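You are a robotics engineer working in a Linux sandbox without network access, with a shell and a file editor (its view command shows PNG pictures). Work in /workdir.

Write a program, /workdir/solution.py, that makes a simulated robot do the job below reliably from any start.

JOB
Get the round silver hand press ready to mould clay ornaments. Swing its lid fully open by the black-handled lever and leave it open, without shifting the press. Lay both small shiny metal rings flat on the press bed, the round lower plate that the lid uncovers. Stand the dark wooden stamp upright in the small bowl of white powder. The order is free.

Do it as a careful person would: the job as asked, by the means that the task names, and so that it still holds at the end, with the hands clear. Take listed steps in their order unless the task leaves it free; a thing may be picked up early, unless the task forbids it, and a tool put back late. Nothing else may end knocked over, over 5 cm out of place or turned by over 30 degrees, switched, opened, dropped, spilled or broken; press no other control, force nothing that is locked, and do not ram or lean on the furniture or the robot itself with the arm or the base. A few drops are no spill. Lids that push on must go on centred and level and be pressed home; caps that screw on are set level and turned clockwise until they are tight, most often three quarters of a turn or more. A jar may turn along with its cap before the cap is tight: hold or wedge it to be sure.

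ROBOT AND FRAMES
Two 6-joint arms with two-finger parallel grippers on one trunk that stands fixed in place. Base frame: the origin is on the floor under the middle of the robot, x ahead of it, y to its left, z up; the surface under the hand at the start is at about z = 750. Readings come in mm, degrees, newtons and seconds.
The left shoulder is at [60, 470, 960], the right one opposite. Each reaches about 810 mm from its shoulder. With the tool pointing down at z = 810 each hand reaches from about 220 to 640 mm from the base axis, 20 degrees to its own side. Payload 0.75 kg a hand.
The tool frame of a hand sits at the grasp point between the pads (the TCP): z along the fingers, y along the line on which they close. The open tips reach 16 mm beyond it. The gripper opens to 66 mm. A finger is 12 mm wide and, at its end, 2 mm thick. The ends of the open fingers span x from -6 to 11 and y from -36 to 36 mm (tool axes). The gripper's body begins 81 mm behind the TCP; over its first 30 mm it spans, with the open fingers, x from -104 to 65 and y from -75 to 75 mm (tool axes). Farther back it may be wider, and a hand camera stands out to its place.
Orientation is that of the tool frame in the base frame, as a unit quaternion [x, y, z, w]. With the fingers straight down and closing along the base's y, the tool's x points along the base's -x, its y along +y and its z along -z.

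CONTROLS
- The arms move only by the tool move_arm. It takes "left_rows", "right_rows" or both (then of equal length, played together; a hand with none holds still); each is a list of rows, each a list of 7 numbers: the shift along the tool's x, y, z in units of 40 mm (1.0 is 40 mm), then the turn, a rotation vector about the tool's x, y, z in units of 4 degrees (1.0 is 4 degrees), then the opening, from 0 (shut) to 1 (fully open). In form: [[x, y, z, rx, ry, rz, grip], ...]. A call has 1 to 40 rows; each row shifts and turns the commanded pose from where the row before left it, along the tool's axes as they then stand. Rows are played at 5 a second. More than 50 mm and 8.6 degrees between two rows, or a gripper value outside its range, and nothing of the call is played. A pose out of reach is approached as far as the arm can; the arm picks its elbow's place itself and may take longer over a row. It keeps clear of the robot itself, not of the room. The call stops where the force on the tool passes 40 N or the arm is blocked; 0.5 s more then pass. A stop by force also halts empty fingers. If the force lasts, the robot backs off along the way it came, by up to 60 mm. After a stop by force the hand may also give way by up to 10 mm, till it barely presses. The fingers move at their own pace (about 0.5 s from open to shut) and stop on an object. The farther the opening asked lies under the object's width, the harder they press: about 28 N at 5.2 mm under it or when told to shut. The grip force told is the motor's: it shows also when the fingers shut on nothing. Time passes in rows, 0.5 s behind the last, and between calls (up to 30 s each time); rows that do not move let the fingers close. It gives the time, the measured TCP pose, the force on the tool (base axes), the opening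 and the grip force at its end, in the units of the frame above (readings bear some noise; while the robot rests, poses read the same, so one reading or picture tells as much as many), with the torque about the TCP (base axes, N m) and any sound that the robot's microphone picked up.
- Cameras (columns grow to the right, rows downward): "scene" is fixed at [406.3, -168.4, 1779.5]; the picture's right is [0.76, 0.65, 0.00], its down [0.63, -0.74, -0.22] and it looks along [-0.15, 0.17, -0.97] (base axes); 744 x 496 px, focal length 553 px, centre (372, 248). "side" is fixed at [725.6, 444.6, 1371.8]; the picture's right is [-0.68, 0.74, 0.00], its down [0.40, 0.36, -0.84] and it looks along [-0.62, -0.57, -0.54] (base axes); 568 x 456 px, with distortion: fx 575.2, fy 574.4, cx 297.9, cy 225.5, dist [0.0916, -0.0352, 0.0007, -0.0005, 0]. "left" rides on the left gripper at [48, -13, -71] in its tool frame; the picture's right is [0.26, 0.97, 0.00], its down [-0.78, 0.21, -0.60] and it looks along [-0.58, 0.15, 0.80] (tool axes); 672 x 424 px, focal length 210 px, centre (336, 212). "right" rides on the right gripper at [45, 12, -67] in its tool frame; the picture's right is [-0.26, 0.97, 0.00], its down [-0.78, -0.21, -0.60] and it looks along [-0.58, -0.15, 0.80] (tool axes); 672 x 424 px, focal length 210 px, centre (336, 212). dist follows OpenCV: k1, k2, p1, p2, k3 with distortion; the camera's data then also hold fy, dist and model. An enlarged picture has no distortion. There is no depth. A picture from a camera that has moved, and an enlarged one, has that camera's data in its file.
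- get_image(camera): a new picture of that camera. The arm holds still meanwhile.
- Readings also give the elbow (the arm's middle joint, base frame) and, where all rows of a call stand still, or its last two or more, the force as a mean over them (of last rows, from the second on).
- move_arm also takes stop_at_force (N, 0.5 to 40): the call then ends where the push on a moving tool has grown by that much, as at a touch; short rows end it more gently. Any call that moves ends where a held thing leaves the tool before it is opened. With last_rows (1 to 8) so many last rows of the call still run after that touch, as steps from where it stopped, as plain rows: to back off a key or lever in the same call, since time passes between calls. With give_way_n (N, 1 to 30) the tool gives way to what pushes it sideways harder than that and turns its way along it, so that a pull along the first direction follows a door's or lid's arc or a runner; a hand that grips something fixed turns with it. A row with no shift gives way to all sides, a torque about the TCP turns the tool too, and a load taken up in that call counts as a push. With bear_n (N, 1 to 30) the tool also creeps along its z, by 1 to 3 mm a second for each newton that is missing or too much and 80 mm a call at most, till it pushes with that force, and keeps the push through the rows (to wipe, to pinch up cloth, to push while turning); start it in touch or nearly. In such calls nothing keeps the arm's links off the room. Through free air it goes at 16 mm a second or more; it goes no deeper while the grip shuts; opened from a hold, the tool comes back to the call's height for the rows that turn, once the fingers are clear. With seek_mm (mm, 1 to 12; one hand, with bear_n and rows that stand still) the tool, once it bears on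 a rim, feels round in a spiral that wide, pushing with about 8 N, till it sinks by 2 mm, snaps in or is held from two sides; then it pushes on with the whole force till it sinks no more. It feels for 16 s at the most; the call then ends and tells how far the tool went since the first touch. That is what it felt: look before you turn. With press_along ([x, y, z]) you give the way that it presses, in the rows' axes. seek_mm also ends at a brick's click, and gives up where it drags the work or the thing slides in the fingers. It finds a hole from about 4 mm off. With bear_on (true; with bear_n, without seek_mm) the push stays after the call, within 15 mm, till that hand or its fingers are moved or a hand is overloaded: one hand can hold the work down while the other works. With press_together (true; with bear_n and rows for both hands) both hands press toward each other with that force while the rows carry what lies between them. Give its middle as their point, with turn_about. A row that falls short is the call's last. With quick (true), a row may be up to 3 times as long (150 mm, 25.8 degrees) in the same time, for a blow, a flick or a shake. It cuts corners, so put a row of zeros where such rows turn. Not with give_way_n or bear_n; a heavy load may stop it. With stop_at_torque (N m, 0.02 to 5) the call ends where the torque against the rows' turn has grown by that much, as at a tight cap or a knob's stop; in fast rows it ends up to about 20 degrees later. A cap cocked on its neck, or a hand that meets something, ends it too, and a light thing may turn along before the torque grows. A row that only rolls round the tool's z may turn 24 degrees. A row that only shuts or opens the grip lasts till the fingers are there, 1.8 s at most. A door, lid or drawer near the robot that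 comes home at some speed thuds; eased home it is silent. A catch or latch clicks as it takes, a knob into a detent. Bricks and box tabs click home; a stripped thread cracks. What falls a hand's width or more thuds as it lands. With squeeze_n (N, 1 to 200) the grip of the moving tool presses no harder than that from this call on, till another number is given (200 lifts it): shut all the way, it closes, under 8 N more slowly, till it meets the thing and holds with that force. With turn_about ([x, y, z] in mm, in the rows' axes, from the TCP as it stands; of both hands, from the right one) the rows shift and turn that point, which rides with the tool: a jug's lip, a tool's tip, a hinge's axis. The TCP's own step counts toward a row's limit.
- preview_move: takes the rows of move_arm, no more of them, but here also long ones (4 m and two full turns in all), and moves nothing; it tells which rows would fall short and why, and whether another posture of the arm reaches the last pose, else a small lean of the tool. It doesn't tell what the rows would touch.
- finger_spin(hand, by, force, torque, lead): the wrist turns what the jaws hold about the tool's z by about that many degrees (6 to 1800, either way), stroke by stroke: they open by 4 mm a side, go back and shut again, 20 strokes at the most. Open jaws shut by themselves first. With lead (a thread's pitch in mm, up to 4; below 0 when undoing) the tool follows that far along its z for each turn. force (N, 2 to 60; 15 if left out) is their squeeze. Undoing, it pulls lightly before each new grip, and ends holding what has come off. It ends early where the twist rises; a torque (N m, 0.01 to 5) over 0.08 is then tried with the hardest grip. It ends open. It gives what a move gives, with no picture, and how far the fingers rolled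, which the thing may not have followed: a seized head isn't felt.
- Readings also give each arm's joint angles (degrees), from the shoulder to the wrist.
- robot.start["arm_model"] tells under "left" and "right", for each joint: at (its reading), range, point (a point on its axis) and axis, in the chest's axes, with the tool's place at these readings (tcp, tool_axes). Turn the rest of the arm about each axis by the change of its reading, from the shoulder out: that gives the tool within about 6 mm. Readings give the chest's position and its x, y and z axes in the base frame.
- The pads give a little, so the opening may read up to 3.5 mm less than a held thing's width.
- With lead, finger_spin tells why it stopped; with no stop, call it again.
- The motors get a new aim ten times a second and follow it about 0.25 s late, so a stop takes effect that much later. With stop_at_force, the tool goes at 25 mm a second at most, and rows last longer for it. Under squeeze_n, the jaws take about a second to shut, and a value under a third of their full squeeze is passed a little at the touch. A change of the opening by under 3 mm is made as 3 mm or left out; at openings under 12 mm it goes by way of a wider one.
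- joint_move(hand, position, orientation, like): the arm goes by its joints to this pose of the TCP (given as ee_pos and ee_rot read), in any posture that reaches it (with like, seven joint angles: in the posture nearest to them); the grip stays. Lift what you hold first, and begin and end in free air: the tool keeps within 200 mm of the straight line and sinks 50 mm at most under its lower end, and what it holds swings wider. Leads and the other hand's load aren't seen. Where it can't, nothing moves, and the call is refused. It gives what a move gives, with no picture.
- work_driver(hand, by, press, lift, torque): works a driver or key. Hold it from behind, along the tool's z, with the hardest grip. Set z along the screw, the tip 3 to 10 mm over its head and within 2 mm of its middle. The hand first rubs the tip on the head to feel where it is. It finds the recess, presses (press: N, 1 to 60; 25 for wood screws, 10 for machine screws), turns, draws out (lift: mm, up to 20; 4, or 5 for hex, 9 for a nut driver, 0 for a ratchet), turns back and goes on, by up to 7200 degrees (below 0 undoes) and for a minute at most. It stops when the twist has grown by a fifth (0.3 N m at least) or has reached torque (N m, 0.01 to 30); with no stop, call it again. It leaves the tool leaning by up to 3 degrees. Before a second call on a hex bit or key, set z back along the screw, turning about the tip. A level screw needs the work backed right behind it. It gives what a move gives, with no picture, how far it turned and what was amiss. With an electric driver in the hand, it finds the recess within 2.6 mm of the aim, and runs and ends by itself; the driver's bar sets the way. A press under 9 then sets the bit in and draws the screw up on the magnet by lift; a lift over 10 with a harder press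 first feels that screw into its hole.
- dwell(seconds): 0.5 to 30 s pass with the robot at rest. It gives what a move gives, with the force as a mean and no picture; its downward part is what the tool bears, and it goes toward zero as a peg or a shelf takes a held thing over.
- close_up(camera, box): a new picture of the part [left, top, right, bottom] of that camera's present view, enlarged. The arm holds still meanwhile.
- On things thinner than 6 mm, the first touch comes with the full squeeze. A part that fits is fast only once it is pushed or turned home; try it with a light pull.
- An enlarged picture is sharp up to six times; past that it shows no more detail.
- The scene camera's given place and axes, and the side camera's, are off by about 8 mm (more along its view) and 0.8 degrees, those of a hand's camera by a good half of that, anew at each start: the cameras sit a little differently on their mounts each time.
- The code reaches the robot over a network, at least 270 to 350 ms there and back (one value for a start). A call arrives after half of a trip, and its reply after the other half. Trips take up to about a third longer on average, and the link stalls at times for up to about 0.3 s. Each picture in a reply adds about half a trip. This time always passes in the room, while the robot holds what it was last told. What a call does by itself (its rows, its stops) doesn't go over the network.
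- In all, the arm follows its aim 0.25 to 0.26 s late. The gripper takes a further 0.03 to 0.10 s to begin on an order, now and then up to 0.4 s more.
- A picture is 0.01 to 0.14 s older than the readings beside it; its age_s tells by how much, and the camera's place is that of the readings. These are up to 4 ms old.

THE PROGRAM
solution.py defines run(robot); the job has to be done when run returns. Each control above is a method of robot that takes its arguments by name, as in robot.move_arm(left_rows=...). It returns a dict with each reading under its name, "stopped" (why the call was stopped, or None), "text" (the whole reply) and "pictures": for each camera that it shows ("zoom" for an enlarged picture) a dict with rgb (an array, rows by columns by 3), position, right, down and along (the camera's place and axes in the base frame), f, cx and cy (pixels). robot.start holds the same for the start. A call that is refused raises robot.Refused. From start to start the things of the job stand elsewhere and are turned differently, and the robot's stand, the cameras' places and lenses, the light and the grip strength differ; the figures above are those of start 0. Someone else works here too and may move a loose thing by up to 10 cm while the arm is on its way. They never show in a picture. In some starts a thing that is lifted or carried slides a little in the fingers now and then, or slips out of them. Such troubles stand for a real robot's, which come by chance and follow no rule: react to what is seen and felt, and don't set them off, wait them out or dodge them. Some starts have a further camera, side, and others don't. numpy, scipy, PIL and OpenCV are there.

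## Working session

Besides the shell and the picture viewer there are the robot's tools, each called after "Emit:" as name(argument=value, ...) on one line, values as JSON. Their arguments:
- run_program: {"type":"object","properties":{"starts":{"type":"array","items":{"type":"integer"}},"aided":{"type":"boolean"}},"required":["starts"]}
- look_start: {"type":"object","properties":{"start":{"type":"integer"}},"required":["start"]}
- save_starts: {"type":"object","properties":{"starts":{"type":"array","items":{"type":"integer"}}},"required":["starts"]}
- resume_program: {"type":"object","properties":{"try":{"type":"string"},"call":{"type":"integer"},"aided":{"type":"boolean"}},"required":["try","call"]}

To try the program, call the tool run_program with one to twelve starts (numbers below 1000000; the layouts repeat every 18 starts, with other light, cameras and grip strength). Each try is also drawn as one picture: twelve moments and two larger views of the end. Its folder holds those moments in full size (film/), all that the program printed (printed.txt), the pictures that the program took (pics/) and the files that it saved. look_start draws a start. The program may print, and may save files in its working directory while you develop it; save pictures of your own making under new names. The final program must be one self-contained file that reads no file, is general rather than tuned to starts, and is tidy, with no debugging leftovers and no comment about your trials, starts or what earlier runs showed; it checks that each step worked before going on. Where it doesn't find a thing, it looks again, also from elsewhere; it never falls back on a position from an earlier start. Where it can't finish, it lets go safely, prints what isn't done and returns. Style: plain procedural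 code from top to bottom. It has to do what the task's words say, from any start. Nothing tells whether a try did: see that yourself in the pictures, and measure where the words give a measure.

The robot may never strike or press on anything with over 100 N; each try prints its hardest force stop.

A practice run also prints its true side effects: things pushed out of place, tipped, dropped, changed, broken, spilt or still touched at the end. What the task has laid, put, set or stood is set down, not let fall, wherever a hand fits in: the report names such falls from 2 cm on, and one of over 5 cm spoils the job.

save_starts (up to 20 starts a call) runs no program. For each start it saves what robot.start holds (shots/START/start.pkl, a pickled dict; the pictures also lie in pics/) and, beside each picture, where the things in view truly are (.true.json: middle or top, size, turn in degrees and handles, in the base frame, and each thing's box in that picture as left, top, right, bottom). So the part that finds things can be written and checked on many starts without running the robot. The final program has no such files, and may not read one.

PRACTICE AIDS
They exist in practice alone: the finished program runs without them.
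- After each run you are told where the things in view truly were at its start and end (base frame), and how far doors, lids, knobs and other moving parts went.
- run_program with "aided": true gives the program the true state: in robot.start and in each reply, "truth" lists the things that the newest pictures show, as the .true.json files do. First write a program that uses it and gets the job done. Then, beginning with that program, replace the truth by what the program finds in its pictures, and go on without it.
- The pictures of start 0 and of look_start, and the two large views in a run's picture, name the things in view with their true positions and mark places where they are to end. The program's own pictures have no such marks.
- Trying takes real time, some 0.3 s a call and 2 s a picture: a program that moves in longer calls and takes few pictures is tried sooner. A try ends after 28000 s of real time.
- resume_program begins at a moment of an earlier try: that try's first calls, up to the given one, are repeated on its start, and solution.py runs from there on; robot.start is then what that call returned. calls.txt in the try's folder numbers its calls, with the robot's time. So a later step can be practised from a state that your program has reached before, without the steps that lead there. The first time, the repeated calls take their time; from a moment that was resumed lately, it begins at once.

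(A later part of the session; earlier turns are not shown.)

Emit:
run_program(starts=[0,3,10], aided=true)

```text
start 0: the program ran to its end; ended at 296 s after 156 calls; force stops 0; side effects: none; picture: runs/007_start0/film.png
truly, at the start (base frame, mm): press lid middle [410.0, 28.0, 786.0], turned to -0.0 degrees (shut 0.0, open 105.0); small ring form middle [256.0, 101.0, 762.0], turned -167.0 degrees; press bed top [410.0, 40.0, 771.0], turned 0.0 degrees; middle ring form middle [254.0, -59.0, 762.0], turned -120.0 degrees; flower clay stamp middle [233.0, -192.0, 773.0], turned 11.0 degrees; chalk bowl top [317.0, -297.0, 754.0], turned 106.0 degrees; hand press middle [410.0, 12.0, 771.0], turned 0.0 degrees; chalk powder bowl middle [317.0, -297.0, 768.0], turned 106.0 degrees
truly, at the end (base frame, mm): press lid middle [405.0, 171.0, 887.0], turned to 105.0 degrees (shut 0.0, open 105.0); small ring form middle [393.0, 9.0, 783.0], turned 179.0 degrees; press bed top [412.0, 46.0, 771.0], turned 3.0 degrees; middle ring form middle [254.0, -59.0, 762.0], turned -120.0 degrees; flower clay stamp middle [318.0, -291.0, 784.0], turned -11.0 degrees; chalk bowl top [317.0, -297.0, 754.0], turned 106.0 degrees; chalk powder bowl middle [317.0, -297.0, 768.0], turned 106.0 degrees; wheel head middle [630.0, -475.0, 815.0], turned to 0.0 degrees (shut 0.0, open 360.0); small steel bowl middle [618.0, 448.0, 768.0], turned -90.0 degrees; banding wheel middle [630.0, -475.0, 773.0], turned -90.0 degrees
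truly, parts that move: press lid turns from 0 (shut) to 105 (open) degrees: -0 at the start, -0 to 105 on the way, 105 at the end; wheel head turns from 0 (shut) to 360 (open) degrees: 0 at the start, 0 to 0 on the way, 0 at the end; right table drawer slides from 0 (shut) to 320 (open) mm: 0 at the start, 0 to 0 on the way, 0 at the end; left table drawer slides from 0 (shut) to 320 (open) mm: 0 at the start, 0 to 0 on the way, 0 at the end; socket switch turns from -8 (shut) to 8 (open) degrees: 8 at the start, 8 to 8 on the way, 8 at the end

start 3: the program ran to its end; ended at 139 s after 65 calls; force stops 1, the hardest at 40 N; side effects: press lid is still touched; picture: runs/007_start3/film.png
truly, at the start (base frame, mm): press lid middle [460.0, -22.0, 786.0], turned to -0.0 degrees (shut 0.0, open 105.0); small ring form middle [305.0, 2.0, 762.0], turned -110.0 degrees; press bed top [460.0, -10.0, 771.0], turned 0.0 degrees; middle ring form middle [318.0, -125.0, 762.0], turned -6.0 degrees; flower clay stamp middle [289.0, -231.0, 773.0], turned 66.0 degrees; chalk bowl top [395.0, -379.0, 754.0], turned 74.0 degrees; chalk powder bowl middle [395.0, -379.0, 768.0], turned 74.0 degrees; hand press middle [460.0, -38.0, 771.0], turned 0.0 degrees
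truly, at the end (base frame, mm): press lid middle [460.0, -22.0, 788.0], turned to 1.0 degrees (shut 0.0, open 105.0); small ring form middle [305.0, 2.0, 762.0], turned -110.0 degrees; press bed top [460.0, -10.0, 771.0], turned 0.0 degrees; middle ring form middle [318.0, -125.0, 762.0], turned -6.0 degrees; flower clay stamp middle [396.0, -377.0, 784.0], turned -54.0 degrees; chalk bowl top [395.0, -379.0, 754.0], turned 74.0 degrees; hand press middle [460.0, -38.0, 771.0], turned 0.0 degrees; newspaper sheet middle [675.0, -245.0, 750.0], its own corners [[532.0, -92.0, 750.0], [548.0, -412.0, 751.0], [818.0, -398.0, 750.0], [801.0, -78.0, 751.0]], 100% lying open; chalk powder bowl middle [395.0, -379.0, 768.0], turned 74.0 degrees; small clay slab middle [730.0, 106.0, 774.0]; left table drawer middle [470.0, 190.0, 646.0], slid to 0.0 (shut 0.0, open 320.0); wide steel plate middle [721.0, 125.0, 759.0], turned -90.0 degrees; large clay slab middle [732.0, 124.0, 761.0]; right table drawer middle [470.0, -510.0, 646.0], slid to 0.0 (shut 0.0, open 320.0); wheel head middle [680.0, -525.0, 815.0], turned to 0.0 degrees (shut 0.0, open 360.0); banding wheel middle [680.0, -525.0, 773.0], turned -90.0 degrees
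truly, parts that move: press lid turns from 0 (shut) to 105 (open) degrees: -0 at the start, -0 to 1 on the way, 1 at the end; wheel head turns from 0 (shut) to 360 (open) degrees: 0 at the start, 0 to 0 on the way, 0 at the end; left table drawer slides from 0 (shut) to 320 (open) mm: 0 at the start, 0 to 0 on the way, 0 at the end; right table drawer slides from 0 (shut) to 320 (open) mm: 0 at the start, 0 to 0 on the way, 0 at the end
 open_lid
    follow(robot, arm, poses)
    ~~~~~~^^^^^^^^^^^^^^^^^^^
  File "solution.py", line 220, in follow
    raise Trouble("the %s arm was stopped: %s" % (arm["hand"], reply["stopped"]))
<run_path>.Trouble: the left arm was stopped: stopped in row 3 (left hand): the force on the tool passed its limit at 40 N (the readings are from after the stop); the commanded pose is now the measured one

start 10: the program ran to its end; ended at 215 s after 108 calls; force stops 2, the hardest at 46 N; side effects: flower stamp tipped; picture: runs/007_start10/film.png
truly, at the start (base frame, mm): press lid middle [460.0, 78.0, 786.0], turned to -0.0 degrees (shut 0.0, open 105.0); small ring form middle [281.0, 44.0, 762.0], turned -138.0 degrees; press bed top [460.0, 90.0, 771.0], turned 0.0 degrees; middle ring form middle [309.0, -145.0, 762.0], turned -86.0 degrees; flower clay stamp middle [280.0, -55.0, 773.0], turned 152.0 degrees; chalk bowl top [435.0, -333.0, 754.0], turned -43.0 degrees; hand press middle [460.0, 62.0, 771.0], turned 0.0 degrees; chalk powder bowl middle [435.0, -333.0, 768.0], turned -43.0 degrees
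truly, at the end (base frame, mm): press lid middle [457.0, 219.0, 887.0], turned to 105.0 degrees (shut 0.0, open 105.0); small ring form middle [281.0, 44.0, 762.0], turned -138.0 degrees; press bed top [461.0, 94.0, 771.0], turned 2.0 degrees; middle ring form middle [475.0, 119.0, 783.0], turned -24.0 degrees; flower clay stamp middle [357.0, -19.0, 764.0], turned 154.0 degrees; chalk bowl top [435.0, -333.0, 754.0], turned -43.0 degrees; hand press middle [462.0, 66.0, 771.0], turned 2.0 degrees; small clay slab middle [730.0, 206.0, 774.0]; wide steel plate middle [721.0, 225.0, 759.0], turned -90.0 degrees; large clay slab middle [732.0, 224.0, 761.0]; newspaper sheet middle [675.0, -145.0, 750.0], its own corners [[532.0, 8.0, 750.0], [549.0, -312.0, 751.0], [818.0, -298.0, 750.0], [801.0, 22.0, 751.0]], 100% lying open; small steel bowl middle [668.0, 498.0, 768.0], turned -90.0 degrees
truly, parts that move: press lid turns from 0 (shut) to 105 (open) degrees: -0 at the start, -0 to 105 on the way, 105 at the end; wheel head turns from 0 (shut) to 360 (open) degrees: 0 at the start, 0 to 0 on the way, 0 at the end; left table drawer slides from 0 (shut) to 320 (open) mm: 0 at the start, 0 to 0 on the way, 0 at the end; right table drawer slides from 0 (shut) to 320 (open) mm: 0 at the start, 0 to 0 on the way, 0 at the end
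^^^^^^^^^^^^^^^^^^^^^^^^^^^^^^^^^^^^^^^^^^^^^^^^^^^^^^^^^^^^^^^^^^^
  File "solution.py", line 220, in follow
    raise Trouble("the %s arm was stopped: %s" % (arm["hand"], reply["stopped"]))
<run_path>.Trouble: the right arm was stopped: stopped in row 4 (right hand): the force on the tool passed its limit at 40 N (the readings are from after the stop); the commanded pose is now the measured one
```

```bash
cd /workdir && ls && ls runs | tail -20 && wc -l dev/main.py dev/hook.py && cat dev/hook.py
```

```text
dev
pics
runs
shots
solution.py
start0
002_start0
003_start2
003_start3
004_start0
005_start0
005_start1
005_start12
006_start0
006_start10
006_start17
006_start3
006_start5
006_start8
007_start0
007_start10
007_start3
  637 dev/main.py
   29 dev/hook.py
  666 total


import pickle, traceback
np.set_printoptions(precision=1, suppress=True, linewidth=200)
LOG, _look, _run, NOTES = [], look, run, []


def note(*a):
    NOTES.append(" ".join(("%.2f" % x) if isinstance(x, float) else str(x) for x in a))


def look(robot, arm):
    r = robot.get_image(camera=arm["hand"])
    v = make_view(arm, r["pictures"][arm["hand"]])
    LOG.append((v, {t["name"]: t for t in r.get("truth", [])}, tool(arm)))
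    T = LOG[-1][1]
    note("  pic", len(LOG) - 1, arm["hand"], *([T["press lid"]["now"]] if "press lid" in T else []), *([T["press bed"]["top"], T["press bed"]["yaw"]] if "press bed" in T else []))
    return v


def run(robot):
    try:
        _run(robot)
    except Exception:
        note(traceback.format_exc()); print(traceback.format_exc()[-400:])
    for v, _, _ in LOG:
        v.pop("maps", None)
    pickle.dump(LOG, open("log.pkl", "wb"))
    open("notes.txt", "w").write("\n".join(NOTES) + "\n")
```

```bash
cd /workdir && sed -n 1,420p dev/main.py
```

```text
"""Get the hand press ready: stamp into the powder, lid open, both rings on the bed.

Each arm first calibrates its joint offsets and camera mount from its own pictures. Things are found by
scoring simple shape models in those pictures. Lengths are in mm and angles in degrees. The pose of a thing
is [x, y, z, rotation vector], taken at the middle of its foot (for the lid: at the middle of its hinge).
"""
import itertools

import cv2
import numpy as np
from scipy import ndimage as ndi
from scipy.spatial.transform import Rotation as Rot

X, Y, Z = np.eye(3)
TABLE = 750.0
AREA = ((150, -540), (580, 300))
BED_HEIGHT, BOWL_FLOOR = 21.0, 4.0
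HINGE = np.array([0.0, 95.0, 34.0])
HANDLE_GRIP = np.array([0.0, -220.0, 26.5])
LID_STOP = 105.0
JOINTS = [0, 1, 3, 4, 5, 6]
FRICTION = np.array([0.17, 0.55, 0.45, 0.25, 0.3, 0.2])
OPEN = 66.0
FAST, SLOW, CREEP = 40.0, 14.0, 7.0
RED, WHITE, BLACK = 3, 4, 5

# Hand poses as x, y, z, heading, tilt.
PARK = {"left": (330, 380, 1080, -15, 0), "right": (330, -500, 1080, 0, 0)}
TOUR = {"left": [(270, 200, 950, 0, 0), (400, 260, 930, -95, 10), (380, 60, 950, -60, 10), (380, 150, 930, 45, 15),
                 (255, 30, 950, -10, 5), (310, 20, 910, -25, 28)],
        "right": [(255, 30, 940, 20, 10), (380, -60, 950, 60, 10), (400, -280, 930, 95, 10), (290, -80, 880, 35, 10),
                  (260, -150, 950, 0, 0), (380, -150, 930, -45, 15), (300, -260, 900, -10, 28), (270, -330, 950, 0, 0)]}

# Height and width at which each loose thing is gripped, and the radius of its foot.
LOOSE = {"stamp": (38.0, 22.8, 17.0), "large ring": (15.0, 56.0, 28.0), "small ring": (15.0, 42.0, 21.0)}


class Trouble(Exception):
    """A step went wrong in a way that calls for a new look."""


# ---------------------------------------------------------------- geometry

def rot(v):
    return cv2.Rodrigues(np.radians(np.asarray(v, float)))[0]


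def turn_of(R):
    return Rot.from_matrix(R).as_rotvec(degrees=True)


def length(v):
    return np.linalg.norm(v, axis=-1)


def unit(v):
    return v / np.maximum(length(v), 1e-9)[..., None]


def frame(heading, tilt):
    """Tool axes with the fingers down, leaning by tilt toward the heading."""
    return rot(heading * Z) @ rot(-tilt * Y) @ np.diag([-1.0, 1.0, -1.0])


def placed(points, pose):
    return pose[:3] + points @ rot(pose[3:]).T


def lid_pose(press, angle):
    return np.r_[placed(HINGE, press), turn_of(rot(press[3:]) @ rot(-angle * X))]


def circle(radius, height, n=32, y=0.0):
    """Points on a level circle, each with its tangent."""
    a = np.linspace(0, 2 * np.pi, n, endpoint=False)
    e = np.stack([np.cos(a), np.sin(a), 0 * a], 1)
    return np.stack([radius * e + [0, y, height], np.cross(Z, e)], 1)


def stretch(a, b, n):
    """Points on a straight edge, each with its tangent."""
    return np.stack([np.linspace(a, b, n), np.tile(unit(np.subtract(b, a)), (n, 1))], 1)


def shape(edges, bulk=(), colour=None, skin=()):
    """Edges to be seen, points that the hand must miss, and points that show the thing's colour."""
    edges = np.vstack(edges)
    return {"edges": edges.astype(np.float32), "bulk": np.vstack([edges, *bulk])[:, 0], "colour": colour,
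            "skin": np.array(skin, np.float32)}


SHAPES = {
    "small ring": shape([circle(20, 25)]),
    "large ring": shape([circle(27, 25)]),
    "stamp": shape([circle(17, 1.5, 14), circle(17, 9.5, 14), circle(11.4, 39.5, 14), circle(7.7, 47, 8)], (), RED,
                   np.vstack([circle(r, z, 7)[:, 0] for r, z in ((15, 3), (15, 9), (6, 23), (10, 39))])),
    "bowl": shape([circle(52.5, 37)], (), WHITE, np.vstack([circle(r, 14, 8)[:, 0] for r in (12, 27)])),
    "disc": shape([circle(81.4, 34, 40)]),
    "press": shape([circle(81.4, 20, 48), *[stretch([x, -92, 15], [x, -155, 15], 8) for x in (-14, 14)]],
                   [circle(28, 52, 12, 95)]),
    "lid": shape([circle(81.4, 0, 48, -95)], [circle(45, 2, 16, -95), stretch([0, 0, 20], [0, -275, 40], 20)], BLACK,
                 [[9 * np.cos(a), y, 27 + 9 * np.sin(a)] for y in (-208, -230, -251, -272) for a in np.arange(8) * np.pi / 4]),
}


# ---------------------------------------------------------------- arms

def forward(arm, q):
    """Tool position, tool axes and Jacobian at joint angles q."""
    M, t, axes, points = np.eye(3), np.zeros(3), [], []
    for axis, point, angle in zip(arm["axis"], arm["point"], q - arm["at"]):
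        axes.append(M @ axis)
        points.append(M @ point + t)
        R = rot(axis * angle)
        M, t = M @ R, t + M @ (point - R @ point)
    p = M @ arm["tcp"] + t
    return p, M @ arm["axes"], np.hstack([np.radians(np.cross(axes, p - np.array(points))), axes]).T


def inverse(arm, p, R, q):
    q = np.array(q, float)
    for _ in range(30):
        p0, R0, J = forward(arm, q)
        e = np.r_[p - p0, turn_of(R @ R0.T)]
        if abs(e).max() < 0.01:
            return q
        d = np.linalg.solve(J.T @ J + 1e-4 * np.eye(6), J.T @ e)
        q += d / max(1, abs(d).max() / 20)
    return None


def solve(arm, poses, q):
    """Joint readings at which the tool truly takes these poses, or None if one is out of reach."""
    path, offset = [], arm["fix"][:6]
    for p, R in poses:
        q = inverse(arm, p, R, q + offset)
        if q is None:
            return None
        q = q - offset
        path.append(q)


def comfort(arm, poses):
    """How far these poses keep the arm from its joint limits, a straight elbow and a straight wrist."""
    path = solve(arm, poses, np.array([50.0, 30, 80, 0, 50, 0]))
    if path is None:
        return -99.0
    low, high = arm["range"].T
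    return min((path - low).min(), (high - path).min(), (path[:, 2].min() - 15) / 3, (path[:, 4].min() - 8) / 2)


def clearance(poses, opening, points):
    """Least distance between the gripper, at these poses, and these points."""
    g = opening / 2
    boxes = [([-25, -75, -111], [25, 75, -81]), ([-104, -30, -125], [0, 30, -81]), ([25, -35, -111], [65, 35, -68])]
    for x0, x1, thick, z0, z1 in ((-7, 9, 5, 8, 17), (-11, 11, 10, -3, 8), (-15, 13, 15, -14, -3), (-30, 19, 30, -81, -14)):
        boxes += [([x0, g, z0], [x1, g + thick, z1]), ([x0, -g - thick, z0], [x1, -g, z1])]
    low, high = np.swapaxes(boxes, 0, 1)
    local = np.vstack([(points - p) @ R for p, R in poses])[:, None]
    return length(local - np.clip(local, low, high)).min()


def take_readings(arm, reply):
    hand = arm["hand"]
    q = np.array(reply[hand + "_joint angles"])[JOINTS]
    exact = inverse(arm, np.array(reply[hand + "_ee_pos"]), Rot.from_quat(reply[hand + "_ee_rot"]).as_matrix(), q)
    arm["q"], arm["opening"] = q if exact is None else exact, reply[hand + "_opening"]


def make_arm(start, hand):
    model, picture = start["arm_model"][hand], start["pictures"][hand]
    origin, C = np.array(start["chest position"]), np.array(start["chest axes"]).T
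    p, R = np.array(start[hand + "_ee_pos"]), Rot.from_quat(start[hand + "_ee_rot"]).as_matrix()
    look_axes = R.T @ np.array([picture["right"], picture["down"], picture["along"]]).T
    arm = {"hand": hand, "axis": unit(np.array(model["axis"])[JOINTS] @ C.T),
           "point": np.array(model["point"])[JOINTS] @ C.T + origin, "at": np.array(model["at"])[JOINTS],
           "range": np.array(model["range"])[JOINTS], "tcp": C @ model["tcp"] + origin,
           "axes": Rot.from_matrix(C @ np.array(model["tool_axes"]).T).as_matrix(),
           "lens": R.T @ (picture["position"] - p), "look": Rot.from_matrix(look_axes).as_matrix(),
           "fix": np.zeros(12), "way": np.zeros(6), "bias": np.zeros(6), "grip": OPEN}
    take_readings(arm, start)
    arm["aim"] = arm["q"]
    return arm


def tool(arm):
    """Where the tool truly is."""
    return forward(arm, arm["q"] + arm["fix"][:6])[:2]


def lag(arm, q):
    """How far each joint trails its aim in its present direction; the shoulder trails most when it lifts."""
    friction = FRICTION.copy()
    if arm["way"][1] < 0:
        friction[1] = max(friction[1], 0.27 * abs(forward(arm, q)[2][2, 1]) - 0.7)
    return friction * arm["way"]


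def follow(robot, arm, poses, learn=0.6):
    """Take the tool through these poses, one a row, aiming ahead by the joints' lag."""
    path = solve(arm, poses, arm["q"])
    if path is None or (path < arm["range"][:, 0] + 1).any() or (path > arm["range"][:, 1] - 1).any():
        raise Trouble("the %s arm cannot reach that far" % arm["hand"])
    rows, passed = [], arm["q"].copy()
    for q in path:
        moving = abs(q - passed) > 0.1
        arm["way"][moving], passed[moving] = np.sign(q - passed)[moving], q[moving]
        aim = np.clip(q + lag(arm, q) + arm["bias"], arm["range"][:, 0] + 0.5, arm["range"][:, 1] - 0.5)
        (p0, R0, _), (p1, R1, _) = forward(arm, arm["aim"]), forward(arm, aim)
        n = int(max(length(p1 - p0) / 49, length(turn_of(R0.T @ R1)) / 8.5)) + 1
        turn = turn_of(R0.T @ R1) / n
        rows += [[*((R0 @ rot(k * turn)).T @ (p1 - p0) / n / 40), *(turn / 4), arm["grip"] / OPEN] for k in range(n)]
        arm["aim"] = aim
    for k in range(0, len(rows), 40):
        reply = robot.move_arm(**{arm["hand"] + "_rows": np.array(rows[k:k + 40]).tolist()})
        take_readings(arm, reply)
        if reply["stopped"]:
            arm["aim"], arm["way"], arm["bias"] = arm["q"], np.zeros(6), np.zeros(6)
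            raise Trouble("the %s arm was stopped: %s" % (arm["hand"], reply["stopped"]))
    arm["bias"] += learn * np.clip(path[-1] - arm["q"], -1, 1)


def eased(n):
    n = max(2, int(np.ceil(n * np.pi / 2)))
    return (1 - np.cos(np.pi * np.arange(1, n + 1) / n)) / 2


def move(robot, arm, p, R, pace=FAST, within=None):
    """Go straight to a pose at up to pace mm a row; with within, trim until the tool is that near."""
    for _ in range(4):
        p0, R0 = tool(arm)
        turn = turn_of(R0.T @ R)
        steps = eased(max(length(p - p0) / pace, length(turn) / min(7.5, pace / 3)))
        follow(robot, arm, [(p0 + t * (p - p0), R0 @ rot(t * turn)) for t in steps], 0.2 if pace == FAST else 0.6)
        miss, pace = length(tool(arm)[0] - p), CREEP
        if within is None or miss < within:
            break
    return miss


def visit(robot, arm, station):
    move(robot, arm, np.array(station[:3], float), frame(*station[3:]))


def rise(robot, arm, height):
    p, R = tool(arm)
    if p[2] < height - 10:
        move(robot, arm, np.r_[p[:2], height], R, 2 * SLOW)


def set_grip(robot, arm, opening, squeeze=200):
    arm["grip"] = min(opening, OPEN)
    rows = [[0, 0, 0, 0, 0, 0, arm["grip"] / OPEN]] * 4
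    take_readings(arm, robot.move_arm(**{arm["hand"] + "_rows": rows}, squeeze_n=squeeze))


# ---------------------------------------------------------------- cameras

def camera_pose(arm, q, fix):
    p, R, _ = forward(arm, q + fix[:6])
    return p + R @ (arm["lens"] + fix[6:9]), R @ rot(fix[9:]) @ arm["look"]


def make_view(arm, picture):
    p, R = camera_pose(arm, arm["q"], arm["fix"])
    return {"arm": arm, "q": arm["q"], "opening": arm["opening"], "p": p, "R": R, "f": picture["f"],
            "c": np.array([picture["cx"], picture["cy"]]) - 0.5, "rgb": picture["rgb"]}


def look(robot, arm):
    return make_view(arm, robot.get_image(camera=arm["hand"])["pictures"][arm["hand"]])


def project(view, points):
    d = (points - view["p"]) @ view["R"]
    return view["c"] + view["f"] * d[..., :2] / np.maximum(d[..., 2:], 1.0)


def search(score, mean, spread, first, rounds):
    """Maximise score by sampling around the best tries so far."""
    rng, cov = np.random.default_rng(0), np.diag(np.square(spread)).astype(float)
    for k in range(rounds):
        tries = rng.multivariate_normal(mean, cov, 400 if k else first)
        values = score(tries)
        best = tries[np.argsort(-values)[:25]]
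        mean, cov = best.mean(0), np.atleast_2d(np.cov(best.T)) * 1.6
    return best[0], values.max()


def fit_lens(arm, views):
    """Shift of a hand camera on its mount, from the outline of the open fingers."""
    bright = np.mean([np.minimum(v["rgb"].max(2), 130) for v in views], 0)
    view = dict(views[0], p=arm["lens"], R=arm["look"])
    outline = np.array([[13, 47.4, -13], [6.8, 34.6, 17], [6.8, 33.85, 17], [-3.15, 33.5, 16.3], [-19.4, 38, -29]])
    points, normals = [], []
    for side, (k, n) in itertools.product((-1, 1), ((0, 20), (2, 14), (3, 24))):
        a, b = outline[k:k + 2] * [1, side, 1]
        t = side * unit(project(view, a) - project(view, b))
        points += list(np.linspace(a, b, n + 4)[2:-2])
        normals += [[t[1], -t[0]]] * n

    def contrast(shifts):
        uv, across = project(view, points - shifts[:, None]), 1.3 * blur * np.array(normals)
        outer, inner = [ndi.map_coordinates(image, (uv + d).T[::-1], order=1, mode="nearest") for d in (across, -across)]
        return (outer - inner).mean(0)

    shift = np.zeros(3)
    for blur, spread in ((2.0, [7, 6, 9]), (0.7, [1, 1, 1.5])):
        image = ndi.gaussian_filter(bright, blur)
        shift, _ = search(contrast, shift, spread, 3000, 9)
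    return shift


def free_pixels(view):
    """The part of a hand camera's picture that the fingers leave free."""
    arm, mask = view["arm"], np.zeros(view["rgb"].shape[:2], np.uint8)
    lens = dict(view, p=arm["lens"] + arm["fix"][6:9], R=rot(arm["fix"][9:]) @ arm["look"])
    finger = np.array([[7, 0.5, 17], [7, 2, 17], [-3.5, 0.3, 17], [-20, 4.5, -29], [-30, 6, -62], [-30, 8, -100],
                       [13, 15, -13], [16, 19, -22], [19, 30, -42], [26, 40, -52], [0, 45, -85]])
    for side in (-1, 1):
        corners = project(lens, (finger + view["opening"] / 2 * Y) * [1, side, 1])
        cv2.fillConvexPoly(mask, cv2.convexHull(corners.astype(np.int32)), 1)
    return cv2.dilate(mask, np.ones((5, 5), np.uint8)) == 0


def matched_rays(views):
    """Pairs of views that share a feature, and the feature's ray in each of the two."""
    sift = cv2.SIFT_create(2500, contrastThreshold=0.01, enable_precise_upscale=True)
    earlier, pairs, rays = [], [], []
    for i, view in enumerate(views):
        free = ndi.binary_erosion(free_pixels(view), iterations=4).astype(np.uint8)
        spots, codes = sift.detectAndCompute(cv2.cvtColor(view["rgb"], cv2.COLOR_RGB2GRAY), free)
        if len(spots) < 2:
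            continue
        ray = unit(np.c_[(np.array([s.pt for s in spots]) - view["c"]) / view["f"], np.ones(len(spots))])
        codes = np.sqrt(codes / codes.sum(1, keepdims=True))
        for j, ray_j, codes_j in earlier:
            gap = 1 - codes @ codes_j.T
            k, two = gap.argmin(1), np.partition(gap, 1, axis=1)
            sure = (gap.argmin(0)[k] == np.arange(len(k))) & (two[:, 0] < 0.7 * two[:, 1])
            pairs += [(i, j)] * sure.sum()
            rays.append(np.stack([ray[sure], ray_j[k[sure]]], 1))
        earlier.append((i, ray, codes))
    return np.array(pairs), np.vstack(rays)


def calibrate(arms, views):
    """Fit each arm's fix (6 joint offsets, camera shift, camera turn) so that matched rays meet.

    Returns the number of matches that agree, for the arm that has fewer.
    """
    owner = np.array([int(v["arm"] is arms[1]) for v in views])
    prior, spread = np.zeros((2, 12)), np.tile([1, 1, 1, 4, 4, 4, 0.25, 0.25, 0.25, 0.4, 0.4, 0.4], 2)
    for k, arm in enumerate(arms):
        prior[k, 6:9] = arm["fix"][6:9] = fit_lens(arm, [v for v in views if v["arm"] is arm])
    pairs, rays = matched_rays(views)

    def misses(fix):
        """In pixels: how far two rays pass each other, and how far apart they hit the table."""
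        poses = [camera_pose(v["arm"], v["q"], fix[k]) for v, k in zip(views, owner)]
        p = np.array([pose[0] for pose in poses])[pairs]
        d = np.einsum("nkij,nkj->nki", np.array([pose[1] for pose in poses])[pairs], rays)
        base = unit(p[:, 1] - p[:, 0])
        skew = (np.cross(d[:, 0], d[:, 1]) * base).sum(1) / np.sqrt(2.0001 - np.square(d @ base[..., None]).sum((1, 2)))
        depth = (TABLE - p[..., 2]) / np.minimum(d[..., 2], -0.05)
        hits, mid = p + depth[..., None] * d, d.mean(1)
        apart = (hits[:, 0] - hits[:, 1]) / length(depth)[:, None]
        apart -= mid * (apart * mid).sum(1, keepdims=True)
        return views[0]["f"] * np.c_[skew, apart * (d[..., 2] < -0.3).all(1)[:, None]]

    fix = prior.copy()
    for scale in np.r_[np.geomspace(15, 0.7, 14), [0.7] * 6]:
        e = misses(fix)
        J = np.stack([(misses(fix + 0.01 * step.reshape(2, 12)) - e).ravel() / 0.01 for step in np.eye(24)], 1)
        size = np.c_[e[:, 0], np.tile(length(e[:, 1:])[:, None], 3)]
        w = ((scale + size ** 2 / scale) ** -2 * ([1] + [scale < 3] * 3)).ravel()
        H = J.T @ (J * w[:, None]) + np.diag(spread ** -2.0)
        fix -= np.linalg.solve(H, J.T @ (w * e.ravel()) + (fix - prior).ravel() / spread ** 2).reshape(2, 12)
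    for arm, row in zip(arms, fix):
        arm["fix"] = row
    for view in views:
        view["p"], view["R"] = camera_pose(view["arm"], view["q"], view["arm"]["fix"])
        view.pop("maps", None)
    return np.bincount(owner[pairs[abs(e[:, 0]) < 1]].ravel(), minlength=2).min()


# ---------------------------------------------------------------- finding things

def ramp(value, zero, one):
    return np.clip((value - zero) / (one - zero), 0, 1)


def cue_maps(view):
    """A sharp and a soft stack of maps: free, edge direction (two), dark red, white, black."""
    if "maps" not in view:
        rgb, free = cv2.GaussianBlur(view["rgb"].astype(np.float32), (0, 0), 0.7), free_pixels(view)
        r, g, b = np.moveaxis(rgb, 2, 0)
        hue, light, warm = (g - b) / np.maximum(r - b, 1), rgb.mean(2), (r - b) / (r + 10)
        wood = free & (warm > 0.37) & (r > 90)
        wood_hue, wood_light = (np.median(hue[wood]), np.median(light[wood])) if wood.sum() > 2000 else (0.44, 120)
        red = ramp(wood_hue - hue, 0.03, 0.12) * ramp(light / wood_light, 1.05, 0.8) * ramp(warm, 0.1, 0.25)
        white = ramp(b / wood_light, 1.1, 1.6) * ramp(warm, 0.3, 0.15)
        black = ramp(light / wood_light, 0.85, 0.55) * ramp(warm, 0.5, 0.3)
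        gy, gx = np.gradient(np.log(rgb + 25), axis=(0, 1))
        view["maps"] = []
        for blur in (0.6, 1.4):
            a, c, t = [cv2.GaussianBlur(m.sum(2), (0, 0), blur) for m in (gx * gx - gy * gy, 2 * gx * gy, gx * gx + gy * gy)]
            t = np.sqrt(t * (t + 0.012)) + 1e-6
            maps = np.stack([free, a / t, c / t, red, white, black], 2) * free[..., None]
            view["maps"].append(np.pad(maps.astype(np.float32), ((1, 1), (1, 1), (0, 0))))
    return view["maps"]


def cues_at(view, soft, points):
    maps = cue_maps(view)[soft]
    uv = view["c"].astype(np.float32) + 1.5 + view["f"] * points[..., :2] / np.maximum(points[..., 2:], 1)
    return maps[np.clip(uv[..., 1], 0, maps.shape[0] - 1).astype(int), np.clip(uv[..., 0], 0, maps.shape[1] - 1).astype(int)]
```

```bash
cd /workdir && sed -n 420,640p dev/main.py
```

```text
def likeness(views, name, poses, soft=False):
    """From 0 to 1: how well the views show the thing at each of these poses."""
    model, poses = SHAPES[name], np.atleast_2d(poses)
    turns = np.swapaxes(Rot.from_rotvec(poses[:, 3:], degrees=True).as_matrix(), 1, 2)
    edge, edge_seen, colour, colour_seen = np.zeros((4, len(poses)))
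    for view in views:
        origin = (poses[:, :3] - view["p"]) @ view["R"]
        near = length(origin) < 560
        R, origin = (turns[near] @ view["R"]).astype(np.float32), origin[near, None].astype(np.float32)
        p, t = origin + model["edges"][:, 0] @ R, model["edges"][:, 1] @ R
        tx, ty = np.moveaxis(t[..., :2] * p[..., 2:] - p[..., :2] * t[..., 2:], 2, 0)
        cue = cues_at(view, soft, p)
        edge[near] += ((cue[..., 1] * (ty * ty - tx * tx) - cue[..., 2] * 2 * tx * ty) / (tx * tx + ty * ty + 1e-6)).mean(1)
        edge_seen[near] += cue[..., 0].mean(1)
        if model["colour"]:
            cue = cues_at(view, soft, origin + model["skin"] @ R)
            colour[near] += cue[..., model["colour"]].mean(1)
            colour_seen[near] += cue[..., 0].mean(1)
    least = 0.55 + 0.1 * len(views)
    edge = np.maximum(edge, 0) / np.maximum(edge_seen, least)
    return np.sqrt(edge * colour / np.maximum(colour_seen, least)) if model["colour"] else edge


def refine(score, pose, spread):
    """Improve a pose along the axes that have a spread; returns the pose and its score."""
    free = np.flatnonzero(spread)
    basis = np.eye(6)[free]
    step, value = search(lambda s: score(pose + s @ basis), np.zeros(len(free)), np.array(spread)[free],
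                         300 * len(free), 3 + len(free))
    return pose + step @ basis, value


def scan(views, name, low, high, height=TABLE):
    """Best upright pose of a thing on a level patch, and its score."""
    grid = np.stack(np.meshgrid(*[np.arange(a, b + 1, 3.0) for a, b in zip(low, high)], height, 0, 0, 0), -1).reshape(-1, 6)
    values, found = likeness(views, name, grid, True), []
    for _ in range(3):
        best = grid[values.argmax()]
        values[length(grid - best) < 10] = -1
        found.append(refine(lambda poses: likeness(views, name, poses), best, [2, 2, 0, 0, 0, 0]))
    return max(found, key=lambda f: f[1])


def scan_near(views, name, pose, reach):
    return scan(views, name, pose[:2] - reach, pose[:2] + reach, pose[2])


def lid_poses(presses, angle):
    turns = Rot.from_rotvec(presses[:, 3:], degrees=True)
    return np.c_[presses[:, :3] + turns.apply(HINGE), (turns * Rot.from_rotvec(-angle * X, degrees=True)).as_rotvec(degrees=True)]


def find_shut_press(views):
    """The round lid gives the middle of the press, the black handle the way it is turned."""
    def score(presses):
        return likeness(views, "lid", lid_poses(presses, 0))
    disc, _ = scan(views, "disc", *AREA)
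    presses = disc + np.outer(np.arange(-180, 180), np.eye(6)[5])
    return refine(score, presses[score(presses).argmax()], [2, 2, 0, 0, 0, 1])


# ---------------------------------------------------------------- the lid

def clutter(things, *without):
    return np.vstack([placed(SHAPES[name]["bulk"], pose) for name, pose in things.items() if name not in without])


def handle_pose(press, angle, roll, lean):
    """Tool pose that pinches the handle: rolled about it, and leaning along it, which the pads let change."""
    lid = lid_pose(press, angle)
    R = rot(lid[3:]) @ rot(-roll * Y) @ frame(-90, lean)
    return placed(HANDLE_GRIP, lid) + 4 * R[:, 2], R


def swing(press, angles, roll, lean):
    return [handle_pose(press, a, roll, lean + (-65 - lean) * a / LID_STOP) for a in angles]


def open_lid(robot, arm, things, press):
    def merit(grip):
        return min(comfort(arm, swing(press, np.linspace(0, LID_STOP, 6), *grip)), 10) - 0.05 * grip[0] - 0.15 * grip[1]
    grip = max(itertools.product((15, 25, 35, 45), (15, 22, 29, 35)), key=merit)
    p, R = swing(press, [0], *grip)[0]
    note("lid grip", grip, merit(grip))
    move(robot, arm, p - 40 * R[:, 2] + 45 * Z, R)
    move(robot, arm, p - 40 * R[:, 2], R, SLOW, 2)
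    view = look(robot, arm)
    set_grip(robot, arm, 46)
    miss = move(robot, arm, p, R, CREEP, 1.5)
    view = look(robot, arm)
    set_grip(robot, arm, 0)
    note("handle", miss, arm["opening"])
    marks = np.linspace(0, LID_STOP - 1, 9)
    for a, b in zip(marks, marks[1:]):
        poses = swing(press, a + (b - a) * eased(7), *grip)
        follow(robot, arm, poses)
        view = look(robot, arm)
        note("swing", b, tool(arm)[0] - poses[-1][0], arm["opening"])
    set_grip(robot, arm, OPEN)
    p, R = tool(arm)
    move(robot, arm, p - 90 * R[:, 2], R, SLOW)
    view = look(robot, arm)
    move(robot, arm, p + [-90, 60, 100], frame(-20, 0))
    view = look(robot, arm)
    things["lid"] = lid_pose(press, LID_STOP)
    visit(robot, arm, PARK["left"])
    view = look(robot, arm)


# ---------------------------------------------------------------- loose things

def bearing(arm, p):
    d = p[:2] - arm["point"][0, :2]
    return np.degrees(np.arctan2(d[1], d[0]))


def above(p, R):
    """Where the hand waits over a grip: clear of the things, with the grip in the camera's view."""
    return p + np.r_[-30 * R[:2, 2], max(TABLE + 76 - p[2], 45)]


def best_heading(arm, p, tilt, opening, points):
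    """Merit and tool axes of the grip at p that best combines reach and room."""
    options = []
    for turn in (0, -15, 15, -30, 30, -45, 45, -65, 65):
        R = frame(bearing(arm, p) + turn, tilt)
        poses = [(p, R), (above(p, R), R)]
        options.append((min(comfort(arm, poses), 10) + min(clearance(poses, opening, points), 16) - abs(turn) / 25, R))
    return max(options, key=lambda option: option[0])


def goal_of(arm, things, name):
    if name == "stamp":
        return things["bowl"][:3] + BOWL_FLOOR * Z
    away = rot(bearing(arm, things["press"]) * Z)[:, 0]
    return things["press"][:3] + BED_HEIGHT * Z + (27 if name == "large ring" else -35) * away


def pick(robot, arm, things, name):
    height, width, _ = LOOSE[name]
    opening, points = min(width + 20, OPEN), clutter(things, name)
    spots = [things[name][:3] + height * Z, goal_of(arm, things, name) + height * Z]
    tilt = max((12, 22, 30, 38), key=lambda t: sum(best_heading(arm, p, t, opening, points)[0] for p in spots) - t / 15)
    merit, R = best_heading(arm, spots[0], tilt, opening, points)
    note(name, "tilt", tilt, "merit", merit)
    move(robot, arm, above(spots[0], R) + 35 * Z, R)
    set_grip(robot, arm, opening)
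    move(robot, arm, above(spots[0], R), R, SLOW, 2)
    pose, value = scan_near([look(robot, arm)], name, things[name], 20)
    note(name, "seen", pose - things[name], value)
    things[name] = pose
    p = pose[:3] + height * Z
    move(robot, arm, above(p, R) - 12 * Z, R, CREEP, 1.5)
    miss = move(robot, arm, p, R, CREEP, 3)
    note(name, "miss", tool(arm)[0] - p)
    set_grip(robot, arm, 0, 15)
    note(name, "opening", arm["opening"])
    return tilt


def put(robot, arm, things, name, tilt):
    height, width, radius = LOOSE[name]
    points = clutter(things, name)
    goal = goal_of(arm, things, name)
    p, R = tool(arm)
    foot = (things[name][:3] - p) @ R
    merit, R1 = best_heading(arm, goal + height * Z, tilt, width + 12, points)
    level = TABLE + (47 if name == "stamp" else 38)
    move(robot, arm, np.r_[p[:2], level + height], R, CREEP, 3)
    view = look(robot, arm)
    move(robot, arm, np.r_[goal[:2], level] - R1 @ foot, R1, SLOW, 2)
    view = look(robot, arm)
    p, R = tool(arm)
    held, value = refine(lambda poses: likeness([view], name, poses), np.r_[p + R @ foot, 0, 0, 0], [3, 3, 3, 4, 4, 0])
    note(name, "held", held - np.r_[p + R @ foot, 0, 0, 0], value, merit)
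    miss = move(robot, arm, goal - R1 @ foot - Z, R1, CREEP)
    note(name, "down", tool(arm)[0] - (goal - R1 @ foot))
    view = look(robot, arm)
    set_grip(robot, arm, width + 14)
    p, R = tool(arm)
    move(robot, arm, above(p, R), R, CREEP)
    set_grip(robot, arm, OPEN)
    things[name], value = scan_near([look(robot, arm)], name, np.r_[goal, 0, 0, 0], 20)
    note(name, "set", things[name][:3] - goal, value)
    rise(robot, arm, 880)


def run(robot):
    left, right = arms = [make_arm(robot.start, hand) for hand in ("left", "right")]
    views = [make_view(arm, robot.start["pictures"][arm["hand"]]) for arm in arms]
    visit(robot, right, PARK["right"])
    for arm in arms:
        for station in TOUR[arm["hand"]]:
            visit(robot, arm, station)
            views.append(look(robot, arm))
        if arm is left:
            visit(robot, arm, PARK["left"])
    note("matches", calibrate(arms, views), left["fix"], right["fix"])
    things = {}
    mine = [v for v in views if v["arm"] is right]
    for name in ("bowl", *LOOSE):
        things[name], value = scan(mine, name, *AREA)
        note(name, things[name], value)
    things["press"], value = find_shut_press(mine)
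    things["lid"] = lid_pose(things["press"], 0)
    press, value2 = find_shut_press([v for v in views if v["arm"] is left])
    note("press", things["press"], value, press, value2)
    put(robot, right, things, "stamp", pick(robot, right, things, "stamp"))
    visit(robot, right, PARK["right"])
    open_lid(robot, left, things, press)
    visit(robot, right, (*(things["press"][:2] - [110, 120]), 920, 45, 15))
    look(robot, right)
    for name in ("large ring", "small ring"):
        put(robot, right, things, name, pick(robot, right, things, name))
    visit(robot, right, (*(things["press"][:2] - [110, 120]), 920, 45, 15))
    look(robot, right)
    visit(robot, right, PARK["right"])
```

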